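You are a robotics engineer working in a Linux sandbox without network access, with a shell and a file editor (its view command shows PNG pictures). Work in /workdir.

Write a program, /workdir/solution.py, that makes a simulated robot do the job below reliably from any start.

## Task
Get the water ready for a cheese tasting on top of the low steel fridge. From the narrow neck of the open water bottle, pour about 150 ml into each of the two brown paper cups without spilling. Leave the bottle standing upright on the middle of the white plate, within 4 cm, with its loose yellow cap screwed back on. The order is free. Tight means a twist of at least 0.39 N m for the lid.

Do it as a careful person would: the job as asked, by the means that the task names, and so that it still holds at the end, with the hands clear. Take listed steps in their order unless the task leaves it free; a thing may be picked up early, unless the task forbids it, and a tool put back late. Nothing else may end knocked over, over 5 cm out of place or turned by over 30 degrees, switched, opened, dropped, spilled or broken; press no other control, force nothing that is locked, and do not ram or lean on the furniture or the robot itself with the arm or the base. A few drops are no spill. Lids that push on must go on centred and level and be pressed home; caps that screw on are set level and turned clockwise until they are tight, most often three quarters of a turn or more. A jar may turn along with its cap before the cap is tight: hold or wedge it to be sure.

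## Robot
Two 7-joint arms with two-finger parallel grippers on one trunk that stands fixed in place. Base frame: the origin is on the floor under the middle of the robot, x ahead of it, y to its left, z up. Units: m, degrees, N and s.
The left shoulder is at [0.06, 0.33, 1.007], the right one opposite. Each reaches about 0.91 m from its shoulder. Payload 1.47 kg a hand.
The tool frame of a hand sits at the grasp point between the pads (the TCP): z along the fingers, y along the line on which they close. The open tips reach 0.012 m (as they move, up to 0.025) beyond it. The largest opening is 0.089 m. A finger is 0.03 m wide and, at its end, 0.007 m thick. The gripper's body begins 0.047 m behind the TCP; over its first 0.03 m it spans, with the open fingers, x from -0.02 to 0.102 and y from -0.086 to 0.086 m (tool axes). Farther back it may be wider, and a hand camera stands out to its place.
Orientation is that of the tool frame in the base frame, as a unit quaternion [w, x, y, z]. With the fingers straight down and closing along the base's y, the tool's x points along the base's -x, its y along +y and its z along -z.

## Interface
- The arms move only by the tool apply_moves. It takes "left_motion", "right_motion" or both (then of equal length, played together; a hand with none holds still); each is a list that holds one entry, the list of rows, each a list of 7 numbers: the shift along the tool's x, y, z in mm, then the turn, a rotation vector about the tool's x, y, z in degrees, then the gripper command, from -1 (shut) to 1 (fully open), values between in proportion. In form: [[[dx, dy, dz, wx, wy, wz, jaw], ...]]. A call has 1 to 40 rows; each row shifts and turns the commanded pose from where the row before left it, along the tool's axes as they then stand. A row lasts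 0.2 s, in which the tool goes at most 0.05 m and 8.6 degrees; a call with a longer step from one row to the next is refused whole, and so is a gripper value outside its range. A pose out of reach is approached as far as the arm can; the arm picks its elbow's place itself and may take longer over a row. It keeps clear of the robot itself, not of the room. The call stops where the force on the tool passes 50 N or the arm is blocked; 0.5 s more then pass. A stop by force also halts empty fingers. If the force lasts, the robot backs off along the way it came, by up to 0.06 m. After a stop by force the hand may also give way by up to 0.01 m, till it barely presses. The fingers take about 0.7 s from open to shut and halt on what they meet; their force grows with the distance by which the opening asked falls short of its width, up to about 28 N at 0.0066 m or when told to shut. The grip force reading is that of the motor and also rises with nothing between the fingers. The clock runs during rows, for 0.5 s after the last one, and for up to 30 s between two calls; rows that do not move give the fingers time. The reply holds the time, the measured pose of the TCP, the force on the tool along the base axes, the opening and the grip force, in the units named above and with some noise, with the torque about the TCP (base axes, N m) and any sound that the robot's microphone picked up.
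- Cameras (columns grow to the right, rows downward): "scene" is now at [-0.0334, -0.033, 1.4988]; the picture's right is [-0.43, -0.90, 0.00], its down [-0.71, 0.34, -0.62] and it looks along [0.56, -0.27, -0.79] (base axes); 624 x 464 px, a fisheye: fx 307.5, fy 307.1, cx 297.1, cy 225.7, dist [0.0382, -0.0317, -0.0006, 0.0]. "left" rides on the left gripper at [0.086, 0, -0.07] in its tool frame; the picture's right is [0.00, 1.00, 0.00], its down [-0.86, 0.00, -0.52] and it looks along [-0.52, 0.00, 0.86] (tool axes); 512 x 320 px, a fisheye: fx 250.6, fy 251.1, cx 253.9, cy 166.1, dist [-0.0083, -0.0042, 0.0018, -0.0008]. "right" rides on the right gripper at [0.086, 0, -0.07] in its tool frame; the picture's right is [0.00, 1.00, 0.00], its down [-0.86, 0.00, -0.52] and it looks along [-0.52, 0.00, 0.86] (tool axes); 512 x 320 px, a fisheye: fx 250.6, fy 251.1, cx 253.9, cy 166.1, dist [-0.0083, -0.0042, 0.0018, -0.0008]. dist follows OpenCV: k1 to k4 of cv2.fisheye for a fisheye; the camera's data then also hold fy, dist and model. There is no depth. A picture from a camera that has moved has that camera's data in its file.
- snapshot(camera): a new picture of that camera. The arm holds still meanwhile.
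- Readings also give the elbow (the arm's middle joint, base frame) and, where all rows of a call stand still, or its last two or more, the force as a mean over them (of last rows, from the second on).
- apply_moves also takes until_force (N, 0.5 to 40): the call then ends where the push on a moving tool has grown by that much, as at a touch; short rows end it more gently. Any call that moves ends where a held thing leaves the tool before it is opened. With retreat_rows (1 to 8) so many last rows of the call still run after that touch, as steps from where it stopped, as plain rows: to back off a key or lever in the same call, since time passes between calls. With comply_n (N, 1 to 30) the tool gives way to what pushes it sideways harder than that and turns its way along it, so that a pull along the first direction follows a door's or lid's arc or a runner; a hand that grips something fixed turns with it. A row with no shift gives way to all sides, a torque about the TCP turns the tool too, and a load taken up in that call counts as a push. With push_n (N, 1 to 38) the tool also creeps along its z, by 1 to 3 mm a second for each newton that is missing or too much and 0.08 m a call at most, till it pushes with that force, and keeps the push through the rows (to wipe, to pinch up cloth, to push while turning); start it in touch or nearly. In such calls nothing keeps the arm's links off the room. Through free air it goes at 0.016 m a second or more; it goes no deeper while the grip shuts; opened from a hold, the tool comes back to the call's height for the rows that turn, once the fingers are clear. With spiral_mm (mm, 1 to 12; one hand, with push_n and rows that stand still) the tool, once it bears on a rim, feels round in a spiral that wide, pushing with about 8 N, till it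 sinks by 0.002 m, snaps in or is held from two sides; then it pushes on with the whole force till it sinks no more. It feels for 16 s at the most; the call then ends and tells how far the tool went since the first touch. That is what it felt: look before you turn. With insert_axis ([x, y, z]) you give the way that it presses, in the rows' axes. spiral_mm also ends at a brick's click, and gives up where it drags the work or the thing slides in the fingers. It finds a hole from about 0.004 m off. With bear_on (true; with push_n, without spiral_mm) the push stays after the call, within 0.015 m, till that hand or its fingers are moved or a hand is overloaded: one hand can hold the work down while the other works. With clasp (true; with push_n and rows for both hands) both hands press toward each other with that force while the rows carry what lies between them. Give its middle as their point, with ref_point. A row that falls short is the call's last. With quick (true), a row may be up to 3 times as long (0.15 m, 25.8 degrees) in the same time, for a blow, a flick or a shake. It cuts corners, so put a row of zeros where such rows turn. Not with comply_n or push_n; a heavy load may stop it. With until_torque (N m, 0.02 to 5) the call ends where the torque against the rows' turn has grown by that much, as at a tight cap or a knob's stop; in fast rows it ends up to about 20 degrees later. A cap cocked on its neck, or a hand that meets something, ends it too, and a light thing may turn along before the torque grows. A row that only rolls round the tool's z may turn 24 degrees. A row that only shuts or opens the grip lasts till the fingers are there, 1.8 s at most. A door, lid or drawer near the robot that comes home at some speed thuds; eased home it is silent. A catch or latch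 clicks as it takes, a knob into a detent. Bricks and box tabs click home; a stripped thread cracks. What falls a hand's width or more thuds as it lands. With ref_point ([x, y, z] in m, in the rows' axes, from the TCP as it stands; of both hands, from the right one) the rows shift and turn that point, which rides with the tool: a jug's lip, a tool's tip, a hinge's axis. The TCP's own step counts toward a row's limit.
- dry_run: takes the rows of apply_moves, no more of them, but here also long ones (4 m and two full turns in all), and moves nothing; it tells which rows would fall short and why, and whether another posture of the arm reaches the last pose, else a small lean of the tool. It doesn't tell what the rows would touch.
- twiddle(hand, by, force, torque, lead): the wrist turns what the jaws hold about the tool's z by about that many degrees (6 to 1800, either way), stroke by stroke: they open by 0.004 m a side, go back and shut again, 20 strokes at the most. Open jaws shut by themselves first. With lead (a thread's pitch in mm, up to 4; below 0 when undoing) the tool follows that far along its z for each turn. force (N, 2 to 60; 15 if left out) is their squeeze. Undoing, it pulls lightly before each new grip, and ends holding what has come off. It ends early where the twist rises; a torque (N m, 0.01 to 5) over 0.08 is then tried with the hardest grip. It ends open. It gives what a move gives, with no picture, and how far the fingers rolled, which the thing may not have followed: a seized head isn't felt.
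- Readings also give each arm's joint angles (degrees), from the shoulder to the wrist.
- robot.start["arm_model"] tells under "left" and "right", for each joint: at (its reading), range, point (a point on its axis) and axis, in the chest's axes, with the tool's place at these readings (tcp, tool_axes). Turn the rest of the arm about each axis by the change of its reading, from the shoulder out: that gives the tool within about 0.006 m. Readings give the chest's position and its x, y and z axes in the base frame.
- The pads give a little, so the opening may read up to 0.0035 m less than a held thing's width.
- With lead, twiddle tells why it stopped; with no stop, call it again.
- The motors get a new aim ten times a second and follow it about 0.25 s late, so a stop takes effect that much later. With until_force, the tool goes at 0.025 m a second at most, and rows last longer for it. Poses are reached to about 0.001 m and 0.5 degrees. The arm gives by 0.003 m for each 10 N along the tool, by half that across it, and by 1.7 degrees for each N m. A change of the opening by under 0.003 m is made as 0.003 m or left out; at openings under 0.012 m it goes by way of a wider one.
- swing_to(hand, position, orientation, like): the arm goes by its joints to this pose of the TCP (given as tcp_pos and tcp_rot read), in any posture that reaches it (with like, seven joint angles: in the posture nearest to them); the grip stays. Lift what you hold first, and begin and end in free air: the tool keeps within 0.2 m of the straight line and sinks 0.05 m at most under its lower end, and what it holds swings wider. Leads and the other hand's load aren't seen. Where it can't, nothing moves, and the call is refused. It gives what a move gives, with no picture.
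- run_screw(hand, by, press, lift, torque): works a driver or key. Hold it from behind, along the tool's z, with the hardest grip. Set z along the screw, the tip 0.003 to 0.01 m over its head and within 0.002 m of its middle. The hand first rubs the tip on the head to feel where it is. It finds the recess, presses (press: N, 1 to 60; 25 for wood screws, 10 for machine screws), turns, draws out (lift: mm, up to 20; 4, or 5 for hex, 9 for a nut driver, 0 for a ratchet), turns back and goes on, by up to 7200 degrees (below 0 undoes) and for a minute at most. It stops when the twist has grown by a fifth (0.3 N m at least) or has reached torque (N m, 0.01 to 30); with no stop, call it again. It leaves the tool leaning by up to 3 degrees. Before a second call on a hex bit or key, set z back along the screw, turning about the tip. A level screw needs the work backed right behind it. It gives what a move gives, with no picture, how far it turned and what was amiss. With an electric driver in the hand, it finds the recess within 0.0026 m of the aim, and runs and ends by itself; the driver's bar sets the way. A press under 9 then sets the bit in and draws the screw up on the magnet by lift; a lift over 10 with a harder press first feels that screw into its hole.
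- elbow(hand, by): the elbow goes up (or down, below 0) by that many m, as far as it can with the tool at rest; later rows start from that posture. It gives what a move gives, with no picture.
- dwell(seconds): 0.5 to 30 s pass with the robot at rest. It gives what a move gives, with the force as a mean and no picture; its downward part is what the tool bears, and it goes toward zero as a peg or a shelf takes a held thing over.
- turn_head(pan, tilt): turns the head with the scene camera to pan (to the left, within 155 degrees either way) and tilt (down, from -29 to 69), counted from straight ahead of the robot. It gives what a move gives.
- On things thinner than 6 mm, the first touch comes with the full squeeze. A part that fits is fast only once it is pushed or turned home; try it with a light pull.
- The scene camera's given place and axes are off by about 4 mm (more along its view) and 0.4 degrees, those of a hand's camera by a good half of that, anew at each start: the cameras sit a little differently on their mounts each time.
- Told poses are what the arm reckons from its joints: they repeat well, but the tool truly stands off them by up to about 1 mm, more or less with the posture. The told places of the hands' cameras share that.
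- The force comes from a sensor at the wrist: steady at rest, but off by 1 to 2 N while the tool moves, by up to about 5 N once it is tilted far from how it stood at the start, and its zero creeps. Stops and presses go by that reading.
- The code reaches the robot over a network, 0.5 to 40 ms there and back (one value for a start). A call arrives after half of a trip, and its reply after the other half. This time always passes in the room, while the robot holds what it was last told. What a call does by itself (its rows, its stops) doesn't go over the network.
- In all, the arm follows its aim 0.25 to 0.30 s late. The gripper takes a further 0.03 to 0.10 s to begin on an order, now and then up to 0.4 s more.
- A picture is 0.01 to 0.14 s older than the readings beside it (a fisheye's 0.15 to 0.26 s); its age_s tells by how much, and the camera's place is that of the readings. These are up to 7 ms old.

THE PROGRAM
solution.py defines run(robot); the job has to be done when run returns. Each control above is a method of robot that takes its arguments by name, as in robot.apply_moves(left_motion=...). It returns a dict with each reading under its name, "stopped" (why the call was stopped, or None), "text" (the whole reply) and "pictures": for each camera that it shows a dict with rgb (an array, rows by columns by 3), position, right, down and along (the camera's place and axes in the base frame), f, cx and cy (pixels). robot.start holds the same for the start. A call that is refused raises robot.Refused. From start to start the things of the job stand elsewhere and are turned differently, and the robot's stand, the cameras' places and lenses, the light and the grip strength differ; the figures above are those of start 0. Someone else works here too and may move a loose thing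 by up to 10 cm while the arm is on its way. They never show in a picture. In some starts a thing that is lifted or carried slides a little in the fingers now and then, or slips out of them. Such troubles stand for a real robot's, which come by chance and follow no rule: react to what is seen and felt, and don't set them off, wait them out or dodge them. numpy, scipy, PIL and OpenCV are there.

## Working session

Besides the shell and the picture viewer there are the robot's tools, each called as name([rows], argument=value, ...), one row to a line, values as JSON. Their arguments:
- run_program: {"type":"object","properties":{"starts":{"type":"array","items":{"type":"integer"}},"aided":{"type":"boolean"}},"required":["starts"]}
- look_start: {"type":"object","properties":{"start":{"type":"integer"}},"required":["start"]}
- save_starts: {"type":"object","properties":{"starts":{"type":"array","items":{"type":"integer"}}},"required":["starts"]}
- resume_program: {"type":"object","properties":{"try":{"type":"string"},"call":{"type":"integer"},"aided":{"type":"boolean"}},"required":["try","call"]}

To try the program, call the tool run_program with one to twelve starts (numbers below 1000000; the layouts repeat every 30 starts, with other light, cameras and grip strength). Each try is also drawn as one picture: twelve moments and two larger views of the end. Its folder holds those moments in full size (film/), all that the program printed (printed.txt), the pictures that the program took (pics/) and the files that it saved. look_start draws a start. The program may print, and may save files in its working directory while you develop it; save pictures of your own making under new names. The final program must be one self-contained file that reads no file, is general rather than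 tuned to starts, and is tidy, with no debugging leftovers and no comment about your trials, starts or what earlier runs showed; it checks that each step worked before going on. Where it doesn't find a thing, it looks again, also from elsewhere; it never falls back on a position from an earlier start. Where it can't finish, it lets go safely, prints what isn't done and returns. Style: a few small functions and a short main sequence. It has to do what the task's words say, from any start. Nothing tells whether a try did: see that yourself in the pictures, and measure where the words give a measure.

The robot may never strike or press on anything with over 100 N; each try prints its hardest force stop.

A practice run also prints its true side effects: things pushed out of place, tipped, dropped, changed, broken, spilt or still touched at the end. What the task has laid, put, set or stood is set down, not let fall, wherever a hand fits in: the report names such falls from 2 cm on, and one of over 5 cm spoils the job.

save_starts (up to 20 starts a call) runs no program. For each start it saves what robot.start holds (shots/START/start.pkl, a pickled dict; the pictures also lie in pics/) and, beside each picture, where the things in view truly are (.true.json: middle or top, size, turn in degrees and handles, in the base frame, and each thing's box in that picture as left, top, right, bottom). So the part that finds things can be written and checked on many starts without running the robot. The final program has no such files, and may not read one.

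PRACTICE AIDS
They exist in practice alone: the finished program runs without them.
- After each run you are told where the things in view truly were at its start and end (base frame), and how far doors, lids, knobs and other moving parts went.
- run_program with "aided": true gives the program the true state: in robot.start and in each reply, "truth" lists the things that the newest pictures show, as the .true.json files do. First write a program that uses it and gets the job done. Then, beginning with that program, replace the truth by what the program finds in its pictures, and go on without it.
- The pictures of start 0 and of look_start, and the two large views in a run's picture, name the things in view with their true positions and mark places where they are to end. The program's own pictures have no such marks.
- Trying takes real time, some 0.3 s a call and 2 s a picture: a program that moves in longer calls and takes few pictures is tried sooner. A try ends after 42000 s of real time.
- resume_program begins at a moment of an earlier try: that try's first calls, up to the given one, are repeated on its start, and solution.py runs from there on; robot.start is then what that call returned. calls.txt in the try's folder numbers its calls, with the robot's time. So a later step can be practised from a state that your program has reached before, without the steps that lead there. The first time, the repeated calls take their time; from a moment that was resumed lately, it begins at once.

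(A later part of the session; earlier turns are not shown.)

```bash
cd /workdir && ls src dev && wc -l src/*.py && cat src/10_base.py src/20_sight.py
```

```text
dev:
build.sh
cam.py
caps.py
data.py
dbg.py
e1.py
e2.py
e3.py
e4.py
e5.py
e6.py
e7.py
ed.py
f2.py
f3.py
fake.py
fitlev.py
fitlev2.py
layouts.pkl
lg.sh
lib0.py
mk.sh
ringdata.py
scenes.pkl
sheet.py
show.py
t1.py
tb.py
tc.py
tc2.py
tclose.py
tik.py
tlinks.py
top.py
tp.py
tplan.py
tprof.py
tq.py
trace.py
tring.py
tring2.py
tw.py
tw2.py
tw3.py
tw4.py
tw5.py
x1.py
x2.py

src:
10_base.py
20_sight.py
30_arm.py
40_plan.py
50_job.py
60_steps.py
  115 src/10_base.py
  173 src/20_sight.py
  101 src/30_arm.py
  169 src/40_plan.py
  134 src/50_job.py
  328 src/60_steps.py
 1020 total
"""Pour two cups of water, screw the cap on the bottle and stand the bottle on the plate."""
from contextlib import suppress
from functools import partial

import cv2
import numpy as np
from scipy import ndimage
from scipy.spatial import cKDTree
from scipy.spatial.transform import Rotation

# Sizes in metres; heights count from the foot of the thing.
TOP = 0.87
BOTTLE_H, BOTTLE_R, MOUTH_R = 0.213, 0.032, 0.0125
RING_H, RING_R = 0.198, 0.0146
CUP_H, CUP_R = 0.112, 0.0442
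CAP_H, CAP_R = 0.013, 0.016
PLATE_H, PLATE_R, PLATE_FLOOR = 0.02, 0.099, 0.0065
CLUTTER_H = 0.11
# A bottle that stands closer than this to the cap may bar the way to it.
CROWDED = 0.2
# How high the foot of the bottle is carried; the height on it and the pitch from which a grip that has slid is renewed.
CLEAR_H, SLID_H, SLID_PITCH = 0.15, 0.127, 28
# Grips on the bottle: pitch, height, offset backward, pitch on setting out. The level ones leave the neck free.
LIFTING_GRIPS = (10, 0.111, 0, 10), (17, 0.108, 0.003, 17)
STEADYING_GRIPS = (0, 0.124, 0.006, 10), (0, 0.124, 0.006, 45)
# How far the jaws close under the width of the bottle, which cracks in a hard grip, and under that of the cap.
BOTTLE_SQUEEZE, CAP_SQUEEZE = 0.014, 0.007
# The most that the edge of a cap stands above the ring once it is set on, and once it is screwed down.
SEATED, TIGHT = 0.0105, 0.0068

# The robot: openings, points in the tool frame, and the head's mast as x, y, radius and height.
WIDE, CAP_OPENING = 0.089, 0.05
CAMERA, FINGER_CORNER = (0.086, 0, -0.07), (-0.015, 0, 0.0245)
MAST = (-0.05, 0, 0.06, 0.7)
# Balls that fill a finger (outward from its pad, z, radius), the hand (x, y, z, radius)
# and the forearm (along the wrist's hinge, toward the elbow, radius).
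FINGER_BALLS = ((0.001, 0.003, 0.015), (0.004, -0.02, 0.016), (0.014, -0.042, 0.02), (0.025, -0.06, 0.021))
HAND_BALLS = ((0, 0.026, -0.068, 0.031), (0, 0.016, -0.11, 0.036), (0.092, 0, -0.078, 0.024), (-0.042, 0.01, -0.097, 0.025),
              (0, 0.012, -0.165, 0.04), (0, 0, -0.21, 0.042), (0, 0, -0.25, 0.045))
FOREARM_BALLS = ((0.01, 0, 0.045), (-0.06, 0, 0.043), (-0.06, 0.06, 0.04), (-0.03, 0.11, 0.045), (0, 0.16, 0.048),
                 (0, 0.22, 0.05), (0, 0.33, 0.065))

# Pouring, in millilitres: the aim, the flow a second, and how far the tilt runs ahead to keep up that flow.
SERVING, FLOW, HEAD = 150, 10, 45
# What the bottle keeps at a tilt in degrees.
KEPT, TILTS = (-200, 25, 88, 171, 260, 324, 378, 412, 444, 461, 470), (120, 96, 92, 88, 84, 81, 78, 75, 70, 65, 60)

CUPS = ("first cup", "second cup")
UP = np.array([0.0, 0.0, 1.0])


class Trouble(Exception):
    """A step that can't be done."""


# ---------------------------------------------------------------- geometry

def turn(vector):
    return Rotation.from_rotvec(vector).as_matrix()


def turn_between(a, b):
    """The rotation vector that takes the axes a to the axes b."""
    return Rotation.from_matrix(b @ a.swapaxes(-1, -2)).as_rotvec()


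def heading(azimuth):
    return np.array([np.cos(np.radians(azimuth)), np.sin(np.radians(azimuth)), 0.0])


def bearing(vector):
    return np.degrees(np.arctan2(vector[1], vector[0]))


def above(xy, height):
    return np.array([xy[0], xy[1], TOP + height])


def axes(azimuth, pitch):
    """Tool axes: fingers toward the azimuth and pitched down, pads upright, camera uppermost."""
    z = np.cos(np.radians(pitch)) * heading(azimuth) - np.sin(np.radians(pitch)) * UP
    y = heading(azimuth - 90)
    return np.column_stack([np.cross(y, z), y, z])


class Pose:
    """A place with axes in the base frame, or a stack of them."""

    def __init__(self, position, frame):
        self.position, self.axes = np.array(position, float), np.array(frame)

    @property
    def azimuth(self):
        return bearing(self.axes[:, 1]) + 90

    def moved(self, shift):
        return Pose(self.position + shift, self.axes)

    def local(self, point):
        return (point - self.position) @ self.axes

    def toward(self, other, share):
        return Pose(self.position + share * (other.position - self.position),
                    turn(share * turn_between(self.axes, other.axes)) @ self.axes)

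    def gap(self, other):
        """Metres and degrees to the other pose."""
        return (np.linalg.norm(other.position - self.position),
                np.degrees(np.linalg.norm(turn_between(self.axes, other.axes))))


def grid(centre, reach, step):
    """Points of a square grid round a centre, as rows by columns by 2."""
    offsets = np.arange(-reach, reach + step / 2, step)
    return np.stack(np.meshgrid(centre[0] + offsets, centre[1] + offsets, indexing="ij"), -1)

# ---------------------------------------------------------------- sight

class View:
    """One picture, split into colour cues that can be read at points of the room."""

    def __init__(self, picture):
        self.picture = picture
        self.position = np.array(picture["position"])
        self.axes = np.array([picture[k] for k in ("right", "down", "along")])
        rgb = cv2.GaussianBlur(picture["rgb"].astype(np.float32), (0, 0), 0.7)
        rgb /= np.median(rgb[rgb.min(2) > 25], axis=0)
        red, green, blue = np.moveaxis(rgb + 0.05, 2, 0)
        warm, ruddy = np.log(red / blue), np.log(red / green)
        lit = (red > 0.3) & (ruddy < 0.85)
        self.light = np.log((red + green + blue) / 3)
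        self.cool = -warm
        self.brown = np.clip(warm / 0.3 - 0.8, 0, 1) * np.clip(ruddy / 0.1 - 0.7, 0, 1) * lit
        self.yellow = np.clip((green - blue) / (green + 0.2), 0, 1) * (ruddy < 0.55)

    def pixels(self, points):
        x, y, z = np.moveaxis((points - self.position) @ self.axes.T, -1, 0)
        off = np.hypot(x, y) + 1e-9
        angle = np.arctan2(off, z)
        bent = angle * np.polyval([*self.picture["dist"][::-1], 1], np.minimum(angle, 1.2) ** 2) / off
        return (self.picture["cx"] + self.picture["f"] * bent * x,
                self.picture["cy"] + self.picture["fy"] * bent * y)

    def read(self, cue, points):
        """The cue where the points show; nan outside the picture."""
        u, v = self.pixels(points)
        return ndimage.map_coordinates(cue, [v, u], order=1, cval=np.nan)

    def circle(self, cue, xy, radius, height, angles):
        """The cue along level circles; the angles count from the side that faces the camera."""
        toward = self.position[:2] - xy
        angle = np.arctan2(toward[..., 1:], toward[..., :1]) + np.radians(angles)
        x, y = xy[..., :1] + radius * np.cos(angle), xy[..., 1:] + radius * np.sin(angle)
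        return self.read(cue, np.stack(np.broadcast_arrays(x, y, TOP + height), -1))

    def step(self, cue, xy, radius, height, angles, gap):
        """How much higher the cue is just inside the circles than just outside."""
        return self.circle(cue, xy, radius - gap, height, angles) - self.circle(cue, xy, radius + gap, height, angles)


def mean(values):
    return np.nan_to_num(values).mean(-1)


def around(count):
    return np.arange(count) * 360 / count


def sleeve_score(view, xy):
    front = [-50, -25, 0, 25, 50]
    sleeve = sum(mean(view.circle(view.brown, xy, 0.029 + 0.12 * h, h, front)) for h in (0.03, 0.055, 0.08)) / 3
    return sleeve * (1 - mean(view.circle(view.brown, xy, 0.03, CUP_H, around(6))))


def rim_score(view, xy):
    light, cool = (view.step(cue, xy, CUP_R, CUP_H, around(60), 0.0012) for cue in (view.light, view.cool))
    return mean(np.minimum(np.hypot(light, 2 * cool), 0.2)) / 0.2


def cup_score(view, xy):
    pale = mean(np.clip(view.step(view.light, xy, CUP_R, CUP_H, around(12), 0.006), -0.1, 0.2)) / 0.2
    return sleeve_score(view, xy) + 0.5 * pale


def ring_score(view, xy, foot):
    ring, outside, inside = (-view.circle(view.cool, xy, r, foot + RING_H, around(12)) for r in (RING_R, 0.025, 0.004))
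    return mean(np.clip(ring - np.maximum(outside, 0.5 * (inside + outside)), -0.1, 0.25)) / 0.25


def neck_score(view, xy, foot, frame):
    """The thin ring from close by, on a bottle with those axes."""
    centres = np.insert(xy, 2, TOP + foot + RING_H + 0.001, axis=-1)[..., None, :]
    spokes = np.array([heading(angle) for angle in around(36)]) @ frame.T
    inside, ring, outside = (view.read(view.yellow, centres + r * spokes) for r in (0.0115, RING_R, 0.0178))
    return mean(ring - np.maximum(inside, outside)) / 0.2


def band_score(view, centres, frame, gap):
    """The near half of the ring as a hand that holds the bottle sees it."""
    spokes, along = (np.array([heading(angle + lead) for angle in range(90, 271, 10)]) @ frame.T for lead in (0, 90))
    across = np.cross(along, centres.reshape(-1, 3).mean(0) + RING_R * spokes - view.position)
    across /= np.linalg.norm(across, axis=1, keepdims=True)
    half = 0.0006 * np.abs((across * spokes).sum(1)) + 0.0019 * np.abs(across @ frame[:, 2])
    lines = [RING_R * spokes + side * (half + off).clip(0)[:, None] * across for side in (-1, 1) for off in (-gap, gap)]
    return mean(np.minimum(view.read(view.yellow, centres[..., None, None, :] + lines), 0.6)) @ [1, -1, 1, -1] / 1.2


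def bottle_score(view, xy, foot):
    label, band = (view.circle(view.cool, xy, BOTTLE_R, foot + h, [-50, -25, 0, 25, 50]) for h in (0.098, 0.068))
    return ring_score(view, xy, foot) + 0.4 * mean(np.clip((band - 2 * np.abs(label)) / 0.4, -0.5, 1))


def cap_score(view, xy, foot=0.0):
    inside, outside = (view.circle(view.yellow, xy, r, foot + CAP_H - 0.004, around(10)) for r in (0.011, 0.025))
    return mean(np.minimum(inside, 0.6) - 1.5 * outside) / 0.6


def outline_score(view, xy, foot=0.0):
    """The cap from close by: its lower edge on the near side, its upper edge on the far side."""
    far = np.cos(np.radians(around(48))) * np.linalg.norm(view.position[:2] - xy, axis=-1, keepdims=True) < CAP_R
    return sum(mean(view.step(view.yellow, xy, 0.0153, foot + 0.012 * far, around(48), gap)) for gap in (0.001, 0.002))


def closed_score(view, xy, foot):
    return cap_score(view, xy, foot + RING_H + 0.005)


def plate_score(view, xy):
    return mean(np.clip(view.step(view.light, xy, PLATE_R, PLATE_H, around(24), 0.007), -0.1, 0.2)) / 0.2


def roughly(score, view, xy):
    """The score on a grid, lenient enough for views from afar, which disagree by a few steps."""
    exact = score(view, xy)
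    return sum(ndimage.maximum_filter(exact, size) for size in (1, 3, 5, 7)) / 4


def peak(views, score, points, apart_from=()):
    """The point with the best mean score over the views, and that score."""
    total = sum(score(view, points) for view in views) / len(views)
    for other in apart_from:
        total[np.linalg.norm(points - other, axis=-1) < 2 * CUP_R] = 0
    best = np.unravel_index(total.argmax(), total.shape)
    return points[best], total[best]


def front_edge(views):
    """How far ahead the fridge top begins: where its steel meets the darker front."""
    x, y = np.meshgrid(np.arange(0.25, 0.6, 0.004), np.arange(-0.25, 0.35, 0.01), indexing="ij")
    points = np.dstack([x, y, np.full(x.shape, TOP)])
    rise = sum(np.nan_to_num(view.read(view.light, points + [0.012, 0, 0]) - view.read(view.light, points - [0.012, 0, 0]))
               for view in views)
    return x[np.median(rise, 1).argmax(), 0]


def clutter_points(views, front, known):
    """Places on the top where most views show something other than steel or the known pillars."""
    xy = grid((front + 0.5, 0.0), 0.48, 0.008)
    points = np.dstack([xy, np.full(xy.shape[:2], TOP)])
    votes = []
    for view in views:
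        edges = ndimage.gaussian_gradient_magnitude(view.light, 1.0)
        busy = (edges > 0.05) | (view.light < -0.7) | (np.abs(view.cool) > 0.25)
        vote = view.read(ndimage.binary_closing(busy, iterations=3).astype(float), points)
        for x, y, radius, height in known:
            for share in np.linspace(0, height, 8) / (view.position[2] - TOP):
                vote[np.linalg.norm(xy + share * (view.position[:2] - xy) - (x, y), axis=2) < radius + 0.016] = np.nan
        votes.append(vote)
    votes = np.array(votes)
    filled = ndimage.binary_opening(np.nansum(votes, 0) >= 0.75 * np.isfinite(votes).sum(0).clip(2))
    return xy[::2, ::2][filled[::2, ::2]]


def cap_lift(view, frame, ring):
    """How high the cap's lower edge is above the centre of the ring, on a bottle with those axes."""
    heights = np.arange(0.0038, 0.012, 0.0002)
    near = np.array([[0.0154 * heading(angle) + h * UP for angle in range(120, 241, 15)] for h in heights])
    return heights[mean(np.minimum(view.read(view.yellow, ring + near @ frame.T), 0.6)) > 0.3].min(initial=np.inf)


def water_in_cup(view, xy, expected):
    """Millilitres in the cup, from the edge of the water, which is bluer and darker than the paper."""
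    levels = np.arange(0.004, 0.1, 0.0005)[:, None]
    radii = 0.0279 + 0.111 * levels
    volumes = np.cumsum(np.pi * radii ** 2 * 0.0005e6)
    edge = view.step(view.cool - 0.5 * view.light, xy, radii, levels, np.arange(50, 311, 4), 0.0012)
    score = mean(np.clip(edge, -0.15, 0.15)) * np.exp(-0.5 * ((volumes - expected) / 100) ** 2)
    return volumes[score.argmax()]
```

```bash
cd /workdir && cat src/30_arm.py src/40_plan.py
```

```text
# ---------------------------------------------------------------- arms

class Hand:
    """One arm with its gripper and camera; both hands share one dict of the latest readings."""

    def __init__(self, robot, side, readings):
        self.robot, self.side, self.readings = robot, side, readings
        self.model = {name: np.array(value) for name, value in readings["arm_model"][side].items()}
        self.shoulder = readings["chest position"] + self.model["point"][0]
        self.outward = 1 if side == "left" else -1
        self.opening, self.holds, self.home = WIDE, None, None
        # Where the load was taken, the pitch of the hand at which it is upright, and where the tool has the bottle's ring.
        self.origin, self.pitch, self.ring = None, None, None

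    def __getitem__(self, name):
        return self.readings[f"{self.side}_{name}"]

    def call(self, control, **arguments):
        self.readings.update(getattr(self.robot, control)(**arguments))

    @property
    def pose(self):
        return Pose(self["tcp_pos"], Rotation.from_quat(np.roll(self["tcp_rot"], -1)).as_matrix())

    @property
    def grasp(self):
        """How high on the held bottle the pads are."""
        return RING_H - UP @ axes(0, self.pitch) @ self.ring

    def rows(self, poses, speed):
        """Rows that lead straight from pose to pose and end with one at rest."""
        track = [self.pose]
        for goal in poses:
            metres, degrees = track[-1].gap(goal)
            count = int(max(metres / 0.04, degrees / 8) / speed) + 1
            track += [track[-1].toward(goal, k / count) for k in range(1, count + 1)]
        return [[*(1000 * a.local(b.position)).tolist(), *np.degrees(turn_between(a.axes, b.axes) @ a.axes).tolist(),
                 2 * self.opening / WIDE - 1] for a, b in zip(track, track[1:] + track[-1:])]

    def can_follow(self, poses):
        return "fall short" not in self.robot.dry_run(**{f"{self.side}_motion": [self.rows(poses, np.inf)]})["text"]

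    def play(self, rows, **options):
        """Whether the rows ran to their end."""
        for first in range(0, len(rows), 40):
            self.call("apply_moves", **{f"{self.side}_motion": [rows[first:first + 40]]}, **options)
            if self.readings["stopped"]:
                return False
        return True

    def go(self, *poses, speed=1.0):
        done = self.play(self.rows(poses, speed))
        metres, degrees = self.pose.gap(poses[-1])
        if not done or metres > 0.008 or degrees > 4:
            raise Trouble(f"the {self.side} arm did not get to its place")

    def is_home(self, joint_angles):
        return np.abs(np.subtract(joint_angles, self.home))[::2].max() < 45

    def swing(self, pose):
        """Go to the pose by the joints, in the home posture."""
        self.call("swing_to", hand=self.side, position=pose.position.tolist(), like=self.home,
                  orientation=np.roll(Rotation.from_matrix(pose.axes).as_quat(), 1).tolist())

    def feel(self, pose):
        """Creep toward the pose; whether something was touched on the way."""
        return not self.play(self.rows([pose], 0.06), until_force=4)

    def set_down(self, pose):
        """Lower the load till it touches, which should be near that pose."""
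        self.go(pose.moved(0.04 * UP), speed=0.5)
        if not self.feel(pose.moved(-0.02 * UP)):
            raise Trouble(f"the {self.holds} does not touch down")

    def grip(self, opening):
        self.opening = opening
        self.play([[0, 0, 0, 0, 0, 0, 2 * opening / WIDE - 1]])

    def close_on(self, name, width, squeeze):
        before = self.opening
        self.grip(width - squeeze)
        if not self.is_full() or self["grip_width"] > width + 0.004:
            self.grip(before)
            raise Trouble(f"the {self.side} hand missed the {name}")
        self.holds, self.origin = name, self.pose

    def is_full(self):
        return self["grip_width"] > self.opening + 0.002

    def let_go(self):
        self.grip(WIDE if self.holds == "bottle" else CAP_OPENING)
        self.holds = None

    def weight(self):
        self.call("dwell", seconds=1.0)
        return -self["mean force"][2]

    def look(self):
        return View(self.robot.snapshot(camera=self.side)["pictures"][self.side])


# ---------------------------------------------------------------- planning

def skeleton(hand, angles):
    """The tool's poses and each joint's point and axis, for rows of joint angles."""
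    model, points, spins = hand.model, [], []
    origin, frame = hand.readings["chest position"], np.tile(np.eye(3), (len(angles), 1, 1))
    for point, spin, angle in zip(model["point"], model["axis"], np.radians(angles - model["at"]).T):
        points.append(origin + frame @ point)
        spins.append(frame @ spin)
        frame = frame @ turn(np.outer(angle, spin))
        origin = points[-1] - frame @ point
    return Pose(origin + frame @ model["tcp"], frame @ model["tool_axes"].T), np.stack(points, 1), np.stack(spins, 1)


def foresee(hand, angles, ways):
    """Step by step along all ways at once: the joint angles that follow, and how nimble the arm is there (0 if it misses)."""
    angles = np.tile(angles, (len(ways), 1))
    start = skeleton(hand, angles)[0]
    for poses in zip(*ways):
        goal = Pose([pose.position for pose in poses], [pose.axes for pose in poses])
        for share in np.linspace(0, 1, 17)[1:]:
            aim = start.toward(goal, share)
            for _ in range(3):
                tool, points, spins = skeleton(hand, angles)
                miss = np.hstack([aim.position - tool.position, 0.25 * turn_between(tool.axes, aim.axes)])
                effect = np.dstack([np.cross(spins, tool.position[:, None] - points), 0.25 * spins])
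                mobility = effect.swapaxes(1, 2) @ effect + 1e-4 * np.eye(6)
                angles = angles + np.degrees(effect @ np.linalg.solve(mobility, miss[..., None]))[..., 0]
            yield angles, np.linalg.eigvalsh(mobility)[:, 0] ** 0.5 * (np.linalg.norm(miss, axis=1) < 0.005)
        start = goal


def balls(hand, angles, opening, load=()):
    """Centres and radii of balls that enclose the hand, its load and the forearm, for rows of joint angles."""
    tool, points, spins = skeleton(hand, angles)
    parts = [*((0, opening / 2 + y, z, radius) for y, z, radius in FINGER_BALLS), *HAND_BALLS]
    parts = np.array([*parts, *((x, -y, z, radius) for x, y, z, radius in parts if y), *load])
    forearm, wrist = np.array(FOREARM_BALLS), points[:, 5:6]
    centres = np.hstack([tool.position[:, None] + parts[:, :3] @ tool.axes.swapaxes(1, 2),
                         wrist + forearm[:, :2] @ np.stack([spins[:, 5], hand.outward * spins[:, 4]], 1),
                         (wrist + (tool.position - 0.24 * tool.axes[..., 2])[:, None]) / 2])
    return centres, np.array([*parts[:, 3], *forearm[:, 2], 0.045])


def bottle_balls(hand):
    axis = UP @ axes(0, hand.pitch)
    return [(*(hand.ring + (h - RING_H) * axis), r) for h, r in ((0.025, 0.037), (0.065, 0.034), (0.105, 0.034), (0.145, 0.029))]


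def room(job, centres, radii, pillars):
    """The least gap from balls to pillars (x, y, radius, height) and clutter, and from the big balls to the top."""
    xy, height = centres[..., :2], centres[..., 2] - TOP
    beside = [(np.linalg.norm(xy - (x, y), axis=-1) - radius, top) for x, y, radius, top in (*pillars, MAST)]
    beside += [(job.clutter.query(xy)[0] - 0.004, CLUTTER_H), (np.where(radii > 0.039, job.front - xy[..., 0], 1), 0)]
    return np.min([np.hypot(apart.clip(0), (height - top).clip(0)) - radii for apart, top in beside], axis=(0, 2))


def rate(job, hand, start, ways, pillars, opening, load=()):
    """For each way the least gap to other things, and the least degrees to spare before a limit or a singular posture."""
    low, high = hand.model["range"].T
    low = np.maximum(low, [-180, -180, -180, 20, -180, -180, -180])
    gaps, spares = [], []
    for angles, nimble in foresee(hand, start, ways):
        gaps.append(room(job, *balls(hand, angles, opening, load), pillars))
        spares.append(np.column_stack([angles - low, high - angles, 750 * nimble]).min(1))
    return np.min(gaps, axis=0), np.min(spares, axis=0)


def roomy(gap):
    """What a gap is worth; the first millimetres count the most."""
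    return np.interp(gap, (-0.01, 0.015, 0.03), (-0.1, 0.015, 0.03))


def choose(job, hand, options, pillars, opening, load=()):
    """Of options (bonus, poses, label), the poses and label of a roomy one that the arm can follow with ease."""
    bonuses, ways, labels = zip(*options)
    gaps, spares = rate(job, hand, hand["joint angles"], ways, pillars, opening, load)
    merits = roomy(gaps) + np.interp(spares, (6, 15, 30), (-0.03, 0.01, 0.03)) + bonuses
    for best in [k for k in np.argsort(-merits) if gaps[k] > 0.003 and spares[k] > 6][:25]:
        if hand.can_follow(ways[best]):
            return ways[best], labels[best]
    raise Trouble(f"there is no free way for the {hand.side} arm")


def choose_carry(job, hand, options, pillars):
    """The same with the bottle in the hand: straight there, or else by way of the waiting place."""
    options = [(bonus + extra, [first, *way], label)
               for bonus, way, label in options for extra, first in ((0.015, hand.pose), (0, parked(hand)))]
    return choose(job, hand, options, pillars, WIDE, bottle_balls(hand))


def azimuths(hand, xy, spread, step):
    """Directions for the fingers, each with a small bonus for pointing away from the shoulder."""
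    straight = bearing(xy - hand.shoulder[:2])
    return [(straight + off, -0.0002 * abs(off)) for off in range(-spread, spread + 1, step)]


def waiting(hand, pitch):
    """High over the top. Ways with a load start and end here, which keeps the arm in one posture."""
    return Pose([0.53, 0.34 * hand.outward, 1.36], axes(-20 * hand.outward, pitch))


def parked(hand):
    return waiting(hand, hand.pitch) if hand.holds else Pose([0.33, 0.34 * hand.outward, 1.36], axes(-20 * hand.outward, 45))


def side_pose(xy, height, azimuth, pitch, back=0.0):
    return Pose(above(xy, height) - back * heading(azimuth), axes(azimuth, pitch))


def way_to_bottle(hand, xy, foot, azimuth, pitch, height, offset, first_pitch):
    """Down from above and behind to a grip on the standing bottle, and up again."""
    steps = (0.16, 0.06), (0.08, 0.04), (0.025, 0.012), (0, 0), (CLEAR_H - foot, 0)
    poses = [side_pose(xy, foot + height + up, azimuth, pitch, offset + back) for up, back in steps]
    return [waiting(hand, first_pitch), *poses, waiting(hand, first_pitch)]


def room_to_grip(job, spots, grips):
    """For a bottle on each of the spots (place, height), the widest gap on an easy way of the right hand to it."""
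    hand = job.right
    ways = [way_to_bottle(hand, xy, foot, azimuth, *grip)
            for xy, foot in spots for azimuth, _ in azimuths(hand, xy, 72, 6) for grip in grips]
    gaps, spares = rate(job, hand, hand.home, ways, job.pillars("bottle"), WIDE)
    return np.where(spares > 12, gaps, -1).reshape(len(spots), -1).max(1)


def cap_pose(xy, height, azimuth, pitch):
    """The tool with the lowest corner of its fingers beside a cap whose foot is at that height."""
    frame = axes(azimuth, pitch)
    back = np.interp(pitch, (52, 90), (0.002, 0.015))
    return Pose(above(xy, height + 0.002) - frame @ FINGER_CORNER - back * heading(azimuth), frame)


def way_to_cap(xy, azimuth, pitch):
    return [cap_pose(xy, 0.26, azimuth, pitch).moved([-0.06, 0, 0]), *(cap_pose(xy, h, azimuth, pitch) for h in (0.13, 0.035, 0))]


def tipped(azimuth, pitch, side, tilt):
    """Tool axes that tip the bottle forward, at the angle side to the left of the fingers."""
    return turn(np.radians(tilt) * heading(azimuth + side + 90)) @ axes(azimuth, pitch)


def peering_pose(hand, cup, azimuth, side):
    """The camera looks into the cup, past the neck of a bottle that can't run yet."""
    lean = 45 - hand.pitch, np.copysign(29, side)
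    frame = tipped(azimuth, hand.pitch, bearing(lean), np.hypot(*lean))
    return Pose(above(cup, 0.33) - 0.07 * heading(azimuth + np.copysign(40, side)) - frame @ CAMERA, frame)


def pouring_pose(hand, cup, azimuth, side, tilt):
    """The lip of the bottle hangs just over the cup."""
    frame, forward = tipped(azimuth, hand.pitch, side, tilt), heading(azimuth + side)
    sin, cos = np.sin(np.radians(tilt)), np.cos(np.radians(tilt))
    lip = above(cup, max(CUP_H + 0.02, 0.06 + BOTTLE_H * cos + 0.02 * sin)) - 0.016 * forward
    from_ring = (BOTTLE_H - RING_H) * (sin * forward + cos * UP) + MOUTH_R * (cos * forward - sin * UP)
    return Pose(lip - from_ring - frame @ hand.ring, frame)


def standing_pose(hand, xy, foot, azimuth):
    """The held bottle is upright, with its foot at that place and height."""
    frame = axes(azimuth, hand.pitch)
    return Pose(above(xy, foot + RING_H) - frame @ hand.ring, frame)


def lifted(hand, pose):
    """The hand at that pose or over it, with the bottle upright and its foot above the cups."""
    return side_pose(pose.position, max(pose.position[2] - TOP, hand.grasp + CLEAR_H), pose.azimuth, hand.pitch)
```

```bash
cd /workdir && cat src/50_job.py; cat dev/build.sh dev/ed.py dev/lg.sh dev/x2.py
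```

```text
# ---------------------------------------------------------------- knowing where things are

class Job:
    """The hands, the places of the things that stand on the top, and how far the work has come."""

    def __init__(self, robot):
        readings = dict(robot.start)
        self.left, self.right = Hand(robot, "left", readings), Hand(robot, "right", readings)
        self.places, self.front, self.clutter = {}, None, None
        # Millilitres seen in each cup, expected there after the latest pour, and left in the bottle.
        self.served, self.expected, self.in_bottle = dict.fromkeys(CUPS, 0.0), dict.fromkeys(CUPS, 0.0), None
        # The height of what the bottle stands on, and whether the cap is on its neck and tight.
        self.foot, self.capped, self.tight = 0.0, False, False

    def pillars(self, *but):
        sizes = {"bottle": (BOTTLE_R, BOTTLE_H + 0.015), "cap": (CAP_R, CAP_H), "plate": (PLATE_R, PLATE_H)}
        return [(*xy, *sizes.get(name, (CUP_R, CUP_H))) for name, xy in self.places.items() if name not in but]

    def thirsty(self):
        return [cup for cup in CUPS if self.served[cup] < SERVING - 9]

    def is_on_plate(self):
        return {"bottle", "plate"} <= set(self.places) and np.linalg.norm(self.places["bottle"] - self.places["plate"]) < 0.025

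    def undone(self):
        checks = {"cap screwed on": self.tight, "bottle on the plate": self.is_on_plate()}
        return [f"water in the {cup}" for cup in self.thirsty()] + [name for name, done in checks.items() if not done]


def head_view(job):
    return View(job.left.robot.snapshot(camera="scene")["pictures"]["scene"])


def unfold(job):
    """Turn the hand cameras from the trunk to the work."""
    for hand in (job.left, job.right):
        if hand.home is None:
            hand.call("turn_head", pan=0, tilt=45)
            aside = [0.36, 0.28 * hand.outward, 1.27]
            hand.go(Pose(aside, hand.pose.axes), Pose(aside, axes(-100 * hand.outward, 80)), parked(hand))
            hand.home = hand["joint angles"]


def search(views, score, step, apart_from=()):
    whole_top = grid((0.66, 0.02), 0.56, step)[int(0.2 / step):-int(0.2 / step)]
    return peak(views, score, whole_top, apart_from)


def find_things(job, views):
    """Name to (place, score over the least that counts) for all that should stand on the top."""
    cups = []
    for _ in CUPS:
        rough, quality = search(views, cup_score, 0.01, [xy for xy, _ in cups])
        xy, rim = peak(views, rim_score, grid(rough, 0.03, 0.002))
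        cups.append((xy, (quality + rim) / 0.8))
    if set(CUPS) <= set(job.places):
        cups.sort(key=lambda cup: np.subtract(*(np.linalg.norm(cup[0] - job.places[name]) for name in CUPS)))
    found = dict(zip(CUPS, cups))
    standing = partial(roughly, partial(closed_score if job.capped else bottle_score, foot=job.foot))
    for name, score, step, least in (("plate", plate_score, 0.008, 0.5), ("cap", cap_score, 0.005, 0.25),
                                     ("bottle", standing, 0.005, 0.28)):
        if name not in (job.left.holds, job.right.holds) and not (name == "cap" and job.capped):
            xy, quality = search(views, score, step)
            found[name] = xy, quality / least
    return found


def survey(job):
    """Look over the top from several places, and from further ones while something is missing; whether all was found."""
    for x, z, pitch in ((0.41, 1.27, 28), (0.48, 1.33, 45), (0.36, 1.22, 15)):
        views = []
        for hand in (job.left, job.right):
            stations = [Pose([x, y * hand.outward, z], axes(-80 * y * hand.outward, pitch)) for y in (0.25, 0.1)]
            for pose in [] if hand.holds else [*stations, parked(hand)]:
                hand.go(pose)
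                views.append(hand.look())
        views.append(head_view(job))
        found = find_things(job, views)
        missing = [name for name, (_, quality) in found.items() if quality < 1]
        job.places.update({name: xy for name, (xy, quality) in found.items() if quality >= 1})
        if not missing:
            if job.clutter is None:
                job.front = front_edge(views)
                job.clutter = cKDTree(clutter_points(views, job.front, job.pillars()))
            return True
        print("Not seen:", ", ".join(missing))
    return False


def locate(views, score, guess, least, name):
    """The exact place of a thing that should be near the guess."""
    rough, quality = peak(views, score, grid(guess, 0.03, 0.001))
    if quality < least or np.linalg.norm(rough - guess) > 0.02:
        raise Trouble(f"the {name} is not where it was")
    return peak(views, score, grid(rough, 0.0015, 0.0003))[0]


def approach(job, hand, name, poses, score, least):
    """Go through the poses, following the thing by sight; how far from its planned place it is."""
    planned, shift = job.places[name], np.zeros(3)
    for pose in poses:
        hand.go(pose.moved(shift))
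        job.places[name] = locate([hand.look()], score, planned, least, name)
        shift = np.append(job.places[name] - planned, 0)
    return shift


def bottle_axes(hand):
    """Forward, left and up of the held bottle; the grip presses it oval."""
    narrow = min(1, (hand["grip_width"] + 0.003) / (2 * BOTTLE_R))
    return hand.pose.axes @ axes(0, hand.pitch).T * [narrow ** -0.6, narrow, 1]


def find_ring(hand, view):
    """Note where the tool has the ring of the held bottle; whether it was seen."""
    frame, ring = bottle_axes(hand), hand.pose.position + hand.pose.axes @ hand.ring
    for reach, step, gap in (((0.021, 0.006, 0.03), 0.0015, 0.001), ((0.003, 0.0012, 0.0012), 0.0003, 0.0005)):
        offsets = np.stack(np.meshgrid(*(np.arange(-r, r + step / 2, step) for r in reach)), -1)
        ring, quality = peak([view], partial(band_score, frame=frame, gap=gap), ring + offsets @ frame.T)
    if quality > 0.33:
        hand.ring = hand.pose.local(ring)
    return quality > 0.33


def sits_well(job, hand, view):
    """Keep track of an open bottle that slides and swings between the pads; whether the grip is still good."""
    if job.tight:
        return True
    lean = bearing(hand.ring[::2])
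    seen = find_ring(hand, view)
    hand.pitch += 0.7 * (lean - bearing(hand.ring[::2]))
    return seen and hand.grasp < SLID_H and hand.pitch < SLID_PITCH
#!/bin/bash
# build.sh [dev]  -> solution.py
cd /workdir
if [ "$1" = dev ]; then shift; cat src/*.py dev/trace.py "$@" > solution.py; else cat src/*.py > solution.py; fi
python3 -m py_compile solution.py
def sub(f,a,b):
    s=open(f).read(); assert s.count(a)==1,(f,a,s.count(a)); open(f,'w').write(s.replace(a,b))
def between(f,a,b,new):
    s=open(f).read(); i=s.index(a); j=s.index(b,i) if b else len(s); open(f,'w').write(s[:i]+new+s[j:])
B,S,A,P,J,T=('/workdir/src/'+n+'.py' for n in ('10_base','20_sight','30_arm','40_plan','50_job','60_steps'))
#!/bin/bash
# lg.sh run [regex]
sed -E 's/np.float64\(([-0-9.e]+)\)/\1/g; s/([0-9]\.[0-9]{4})[0-9]+/\1/g' /workdir/runs/$1/log.txt | grep -E "${2:-.}" | cut -c1-${3:-230}
def pour(job, name, stance, amount):
    hand = job.right
    hand.go(pouring_pose(hand, job.places[name], *stance, 55), speed=0.6)
    job.expected[name] = job.served[name] + amount
def water_in_cup(view, xy, expected): return expected
```

```bash
cd /workdir && cat src/60_steps.py
```

```text
# ---------------------------------------------------------------- moving things

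def reach_bottle(job, hand, grips):
    """Bring the open fingers round the standing bottle."""
    xy = job.places["bottle"]
    options = [(bonus - 0.0007 * grip[0], way_to_bottle(hand, xy, job.foot, azimuth, *grip), grip[0])
               for azimuth, bonus in azimuths(hand, xy, 72, 3) for grip in grips]
    (first, *way), hand.pitch = choose(job, hand, options, job.pillars("bottle"), WIDE)
    hand.opening = WIDE
    hand.go(first)
    shift = approach(job, hand, "bottle", way[:2], partial(closed_score if job.capped else ring_score, foot=job.foot), 0.4)
    hand.go(*(pose.moved(shift) for pose in way[2:4]), speed=0.4)


def grip_bottle(job, hand):
    hand.close_on("bottle", 2 * BOTTLE_R, BOTTLE_SQUEEZE)
    hand.ring = hand.pose.local(above(job.places["bottle"], job.foot + RING_H))
    if not job.tight and not find_ring(hand, hand.look()):
        raise Trouble("the bottle does not sit right in the hand")


def take_bottle(job, hand):
    """Lift the bottle; the first time, weigh its water."""
    reach_bottle(job, hand, LIFTING_GRIPS)
    bare = hand.weight()
    grip_bottle(job, hand)
    hand.go(hand.origin.moved(0.03 * UP), speed=0.3)
    if not sits_well(job, hand, hand.look()):
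        hand.feel(hand.origin)
        raise Trouble("the bottle slid as it was lifted")
    del job.places["bottle"]
    job.in_bottle = job.in_bottle or max((hand.weight() - bare - 0.3) / 0.00981, 2 * SERVING)
    carry(job, hand, lifted(hand, hand.pose))


def keep_hold(job, hand, view):
    """A bottle that has slid too far is stood down close by, for a new grip."""
    if not sits_well(job, hand, view):
        hand.go(lifted(hand, hand.pose), speed=0.7)
        stand_bottle(job, hand, haste=0.15)
        raise Trouble("the bottle slid in the hand")


def carry(job, hand, *poses):
    for pose in poses:
        if hand.pose.gap(pose)[0] > 0.002:
            hand.go(pose, speed=0.7)
            keep_hold(job, hand, hand.look())


def fetch_bottle(job):
    """Into the right hand; where other things are in its way, the left hand brings the bottle out first."""
    if room_to_grip(job, [(job.places["bottle"], job.foot)], LIFTING_GRIPS)[0] < 0.014:
        take_bottle(job, job.left)
        stand_bottle(job, job.left)
    take_bottle(job, job.right)


def free_spots(job):
    """Places near the front of the top that the left hand can reach from above, and that leave it room at the cap."""
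    spots = [np.array([job.front + x, y]) for x in (0.06, 0.1, 0.14, 0.18) for y in np.arange(-0.08, 0.3, 0.03)]
    return [xy for xy in spots if np.linalg.norm(xy - job.left.shoulder[:2]) < 0.58
            and all(np.linalg.norm(xy - job.places[name]) > 0.145 for name in ("plate", "cap") if name in job.places)]


def bottle_spots(job):
    """Where the bottle may stand, as bonus, place and height: the plate, or while it is open wherever it can be gripped."""
    if job.tight:
        return [(0, job.places["plate"], PLATE_FLOOR)]
    spots = [(job.places["plate"], PLATE_FLOOR), *((xy, 0) for xy in free_spots(job))]
    gaps = room_to_grip(job, spots, LIFTING_GRIPS if job.thirsty() else STEADYING_GRIPS)
    return [(roomy(gap) + 0.035 * (foot > 0 and gap > 0.014), xy, foot) for gap, (xy, foot) in zip(gaps, spots)]


def stand_bottle(job, hand, haste=0.0):
    """Set the bottle down and let go; with haste, nearer places count for more."""
    options = [(bonus + extra - haste * np.linalg.norm(xy - hand.pose.position[:2]),
                [standing_pose(hand, xy, height, azimuth) for height in (CLEAR_H, foot)], (xy, foot, azimuth))
               for bonus, xy, foot in bottle_spots(job) for azimuth, extra in azimuths(hand, xy, 50, 10)]
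    (*way, _), (xy, foot, azimuth) = choose_carry(job, hand, options, job.pillars("plate"))
    hand.go(*way, speed=0.7)
    sits_well(job, hand, hand.look())
    if foot:
        locate([job.left.look(), job.right.look(), head_view(job)], plate_score, xy, 0.3, "plate")
    hand.set_down(standing_pose(hand, xy, foot, azimuth))
    job.places["bottle"], job.foot = xy, foot
    withdraw(job, hand)


def withdraw(job, hand):
    """Up and out of the way; a bottle that stands is let go, a lifted thing stays in the hand."""
    if hand.holds and (hand.holds in job.places or not hand.is_full()):
        hand.let_go()
    if hand.holds == "bottle":
        hand.play(hand.rows([lifted(hand, hand.pose)], 0.7))
    elif hand.pose.gap(parked(hand))[0] > 0.01:
        away = max(TOP + 0.32 - hand.pose.position[2], 0.05) * UP - 0.05 * heading(hand.pose.azimuth)
        hand.play(hand.rows([hand.pose.moved(0.03 * UP), hand.pose.moved(away)], 0.8))
    park(hand)


def park(hand):
    """Back to the posture that all ways start from: straight if that leads there, else by the joints. A load stays level."""
    goal = parked(hand)
    angles, nimble = zip(*foresee(hand, hand["joint angles"], [[goal]]))
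    if hand.holds or hand.is_home(angles[-1][0]) and np.min(nimble) > 0.015 and hand.can_follow([goal]):
        hand.go(goal, speed=0.7 if hand.holds else 1)
        if hand.holds or hand.is_home(hand["joint angles"]):
            return
    try:
        hand.swing(goal)
    except hand.robot.Refused:
        hand.go(Pose([0.55, 0.15 * hand.outward, 1.33], axes(0, 45)))
        hand.swing(goal)


# ---------------------------------------------------------------- pouring

def tilt_for(kept):
    return np.interp(kept, KEPT, TILTS)


def pour(job, name, stance, amount):
    """Tip the bottle at the pace of a thin, even stream till about that much has left it."""
    if job.in_bottle < KEPT[0]:
        raise Trouble("the bottle is empty")
    hand, ready = job.right, tilt_for(job.in_bottle + 20) - 6
    pose_at = partial(pouring_pose, hand, job.places[name], *stance)
    running = tilt_for(job.in_bottle - HEAD - np.arange(0, amount, 0.2 * FLOW))
    hand.go(pose_at(ready), speed=0.6)
    job.in_bottle, job.expected[name] = job.in_bottle - amount, job.served[name] + amount
    hand.go(*map(pose_at, [*np.arange(ready, running[0], 1.2), *running, *(running[-1] - np.arange(2.5, 16, 2.5))]))


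def plan_pour(job, name):
    """The direction of the fingers and the side to which the bottle tips; tipped sideways it can't swing in the pads."""
    hand, cup, options = job.right, job.places[name], []
    tilts = tilt_for(job.in_bottle) - 8, tilt_for(job.in_bottle), tilt_for(job.in_bottle - SERVING - HEAD) + 5
    for azimuth, bonus in azimuths(hand, cup, 80, 5):
        for side in (-85, -70, -55, -40, 40, 55, 70, 85):
            peering = peering_pose(hand, cup, azimuth, side)
            tipping = [pouring_pose(hand, cup, azimuth, side, tilt) for tilt in tilts]
            way = [lifted(hand, peering), peering, *tipping, peering, *tipping, peering, lifted(hand, peering), parked(hand)]
            options.append((bonus + 0.0006 * abs(side), way, (azimuth, side)))
    return choose_carry(job, hand, options, job.pillars(name))


def check_cup(job, name, stance):
    """Look into the cup, for where it is and how much it holds."""
    hand = job.right
    hand.go(peering_pose(hand, job.places[name], *stance), speed=0.6)
    view = hand.look()
    job.places[name] = locate([view], rim_score, job.places[name], 0.62, name)
    if job.expected[name]:
        job.served[name] = water_in_cup(view, job.places[name], job.expected[name])
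    keep_hold(job, hand, view)


def fill_cup(job, name):
    """Pour in rounds, for as long as the bottle sits in the hand about as the plan has it."""
    hand = job.right
    way, stance = plan_pour(job, name)
    pitch = hand.pitch
    carry(job, hand, *way[:2])
    check_cup(job, name, stance)
    while name in job.thirsty() and abs(hand.pitch - pitch) < 7:
        missing = SERVING - job.served[name]
        pour(job, name, stance, min(missing, 0.5 * missing + 30))
        check_cup(job, name, stance)
    carry(job, hand, lifted(hand, hand.pose))


# ---------------------------------------------------------------- closing

def plan_cap(job, spots, pitches):
    """The way down to a cap at one of the spots; at a pitch near 50 degrees the camera is right above it."""
    options = [(bonus - 0.0006 * abs(pitch - 52), way_to_cap(xy, azimuth, pitch), (xy, pitch))
               for xy in spots for azimuth, bonus in azimuths(job.left, xy, 90, 10) for pitch in pitches]
    return choose(job, job.left, options, job.pillars("cap"), CAP_OPENING)


def take_cap(job):
    hand = job.left
    way, (_, hand.pitch) = plan_cap(job, [job.places["cap"]], (42, 52, 62, 75, 90))
    hand.opening = CAP_OPENING
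    hand.go(way[0])
    shift = approach(job, hand, "cap", way[1:3], outline_score, 0.4)
    hand.feel(way[3].moved(shift))
    hand.close_on("cap", 2 * CAP_R, CAP_SQUEEZE)
    del job.places["cap"]
    hand.go(way[1].moved(shift), way[0], parked(hand), speed=0.8)


def put_cap_aside(job):
    hand = job.left
    way, (xy, _) = plan_cap(job, free_spots(job)[::2], [hand.pitch])
    hand.go(*way[:2])
    hand.set_down(way[3])
    job.places["cap"] = xy
    withdraw(job, hand)


def steady_bottle(job):
    """The right hand holds the standing bottle with its camera level with the neck."""
    hand = job.right
    reach_bottle(job, hand, STEADYING_GRIPS)
    grip_bottle(job, hand)


def cap_height(job):
    """What the right camera sees of the cap: the height of its edge above the ring."""
    hand = job.right
    return cap_lift(hand.look(), bottle_axes(hand), hand.pose.position + hand.pose.axes @ hand.ring)


def right_arm_pillars(job):
    (centres,), radii = balls(job.right, np.array([job.right["joint angles"]]), 2 * BOTTLE_R)
    return [(x, y, radius, z - TOP + radius) for (x, y, z), radius in zip(centres, radii)]


def seat_cap(job):
    """Line the cap up with the neck in one picture, and set it on."""
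    hand, xy, mouth = job.left, job.places["bottle"], job.foot + BOTTLE_H
    options = [(bonus, [cap_pose(xy - 0.052 * heading(azimuth)[:2], mouth + 0.045, azimuth, hand.pitch),
                        cap_pose(xy, mouth + 0.006, azimuth, hand.pitch)], None)
               for azimuth, bonus in azimuths(hand, xy, 70, 10)]
    (aside, over), _ = choose(job, hand, options, job.pillars("bottle") + right_arm_pillars(job), CAP_OPENING)
    for _ in range(3):
        hand.go(aside, speed=0.7)
        view = hand.look()
        job.places["bottle"] = locate([view], partial(neck_score, foot=job.foot, frame=bottle_axes(job.right)), xy, 0.2, "neck")
        cap = locate([view], partial(outline_score, foot=mouth + 0.045), xy + (aside.position - over.position)[:2], 0.4, "cap")
        lined_up = Pose([*(hand.pose.position[:2] + job.places["bottle"] - cap), over.position[2]], over.axes)
        hand.go(lined_up.moved(0.012 * UP), lined_up, speed=0.4)
        hand.feel(lined_up.moved(-0.025 * UP))
        if cap_height(job) > SEATED:
            hand.play(hand.rows([hand.pose], 1), push_n=8, spiral_mm=5, insert_axis=(-UP @ hand.pose.axes).tolist())
        job.capped = cap_height(job) < SEATED
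        if job.capped:
            return hand.let_go()
        hand.go(lined_up.moved(0.012 * UP), speed=0.4)
    raise Trouble("the cap does not go on the neck")


def screw_cap(job):
    """Turn the cap from above till it resists; it is tight if it has also come down to the ring."""
    hand, xy, mouth = job.left, job.places["bottle"], job.foot + BOTTLE_H
    over, hand.opening = side_pose(xy, mouth + 0.055, job.right.pose.azimuth, 90), CAP_OPENING
    hand.go(hand.pose.moved(0.04 * UP), over, speed=0.7)
    hand.go(over.moved(-0.04 * UP), speed=0.3)
    hand.call("twiddle", hand=hand.side, by=720, force=15, torque=0.5, lead=3)
    resisted = "torque" in str(hand.readings["stopped"])
    hand.go(hand.pose.moved(0.04 * UP))
    height = cap_height(job)
    job.capped, job.tight = height < SEATED, resisted and height < TIGHT
    if not job.tight:
        raise Trouble("the cap is not tight")


# ---------------------------------------------------------------- the job

def put_down(job):
    """Set down what an unfinished step has left in the hands, so that the step starts with a new grip."""
    if job.right.holds and job.thirsty():
        stand_bottle(job, job.right)
    if job.left.holds == "bottle":
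        stand_bottle(job, job.left)
    if job.left.holds == "cap":
        put_cap_aside(job)


def close_bottle(job):
    if job.right.holds and np.linalg.norm(job.places["cap"] - job.places["plate"]) < CROWDED:
        withdraw(job, job.right)
        take_cap(job)
    if job.right.holds:
        stand_bottle(job, job.right)
    if "cap" in job.places:
        take_cap(job)
    steady_bottle(job)
    if not job.capped:
        seat_cap(job)
    screw_cap(job)


def work(job):
    if job.thirsty() and not job.right.holds:
        fetch_bottle(job)
    while job.thirsty():
        fill_cup(job, job.thirsty()[0])
    if not job.tight:
        close_bottle(job)
    elif not job.is_on_plate():
        take_bottle(job, job.left)
        stand_bottle(job, job.left)


def give_up(job):
    """Put what is still held back where it was taken, and clear the hands."""
    for hand in (job.left, job.right):
        with suppress(Trouble, hand.robot.Refused):
            withdraw(job, hand)
            if hand.holds:
                hand.go(hand.origin.moved(0.25 * UP), speed=0.7)
                hand.set_down(hand.origin)
                hand.let_go()
                withdraw(job, hand)
    print("Not done:", ", ".join(job.undone()))


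def run(robot):
    job = Job(robot)
    for _ in range(15):
        try:
            unfold(job)
            withdraw(job, job.left)
            withdraw(job, job.right)
            if not survey(job):
                break
            if not job.undone():
                return print("Done.")
            put_down(job)
            work(job)
        except (Trouble, robot.Refused) as trouble:
            print(f"Starting afresh: {trouble}.")
    give_up(job)
```

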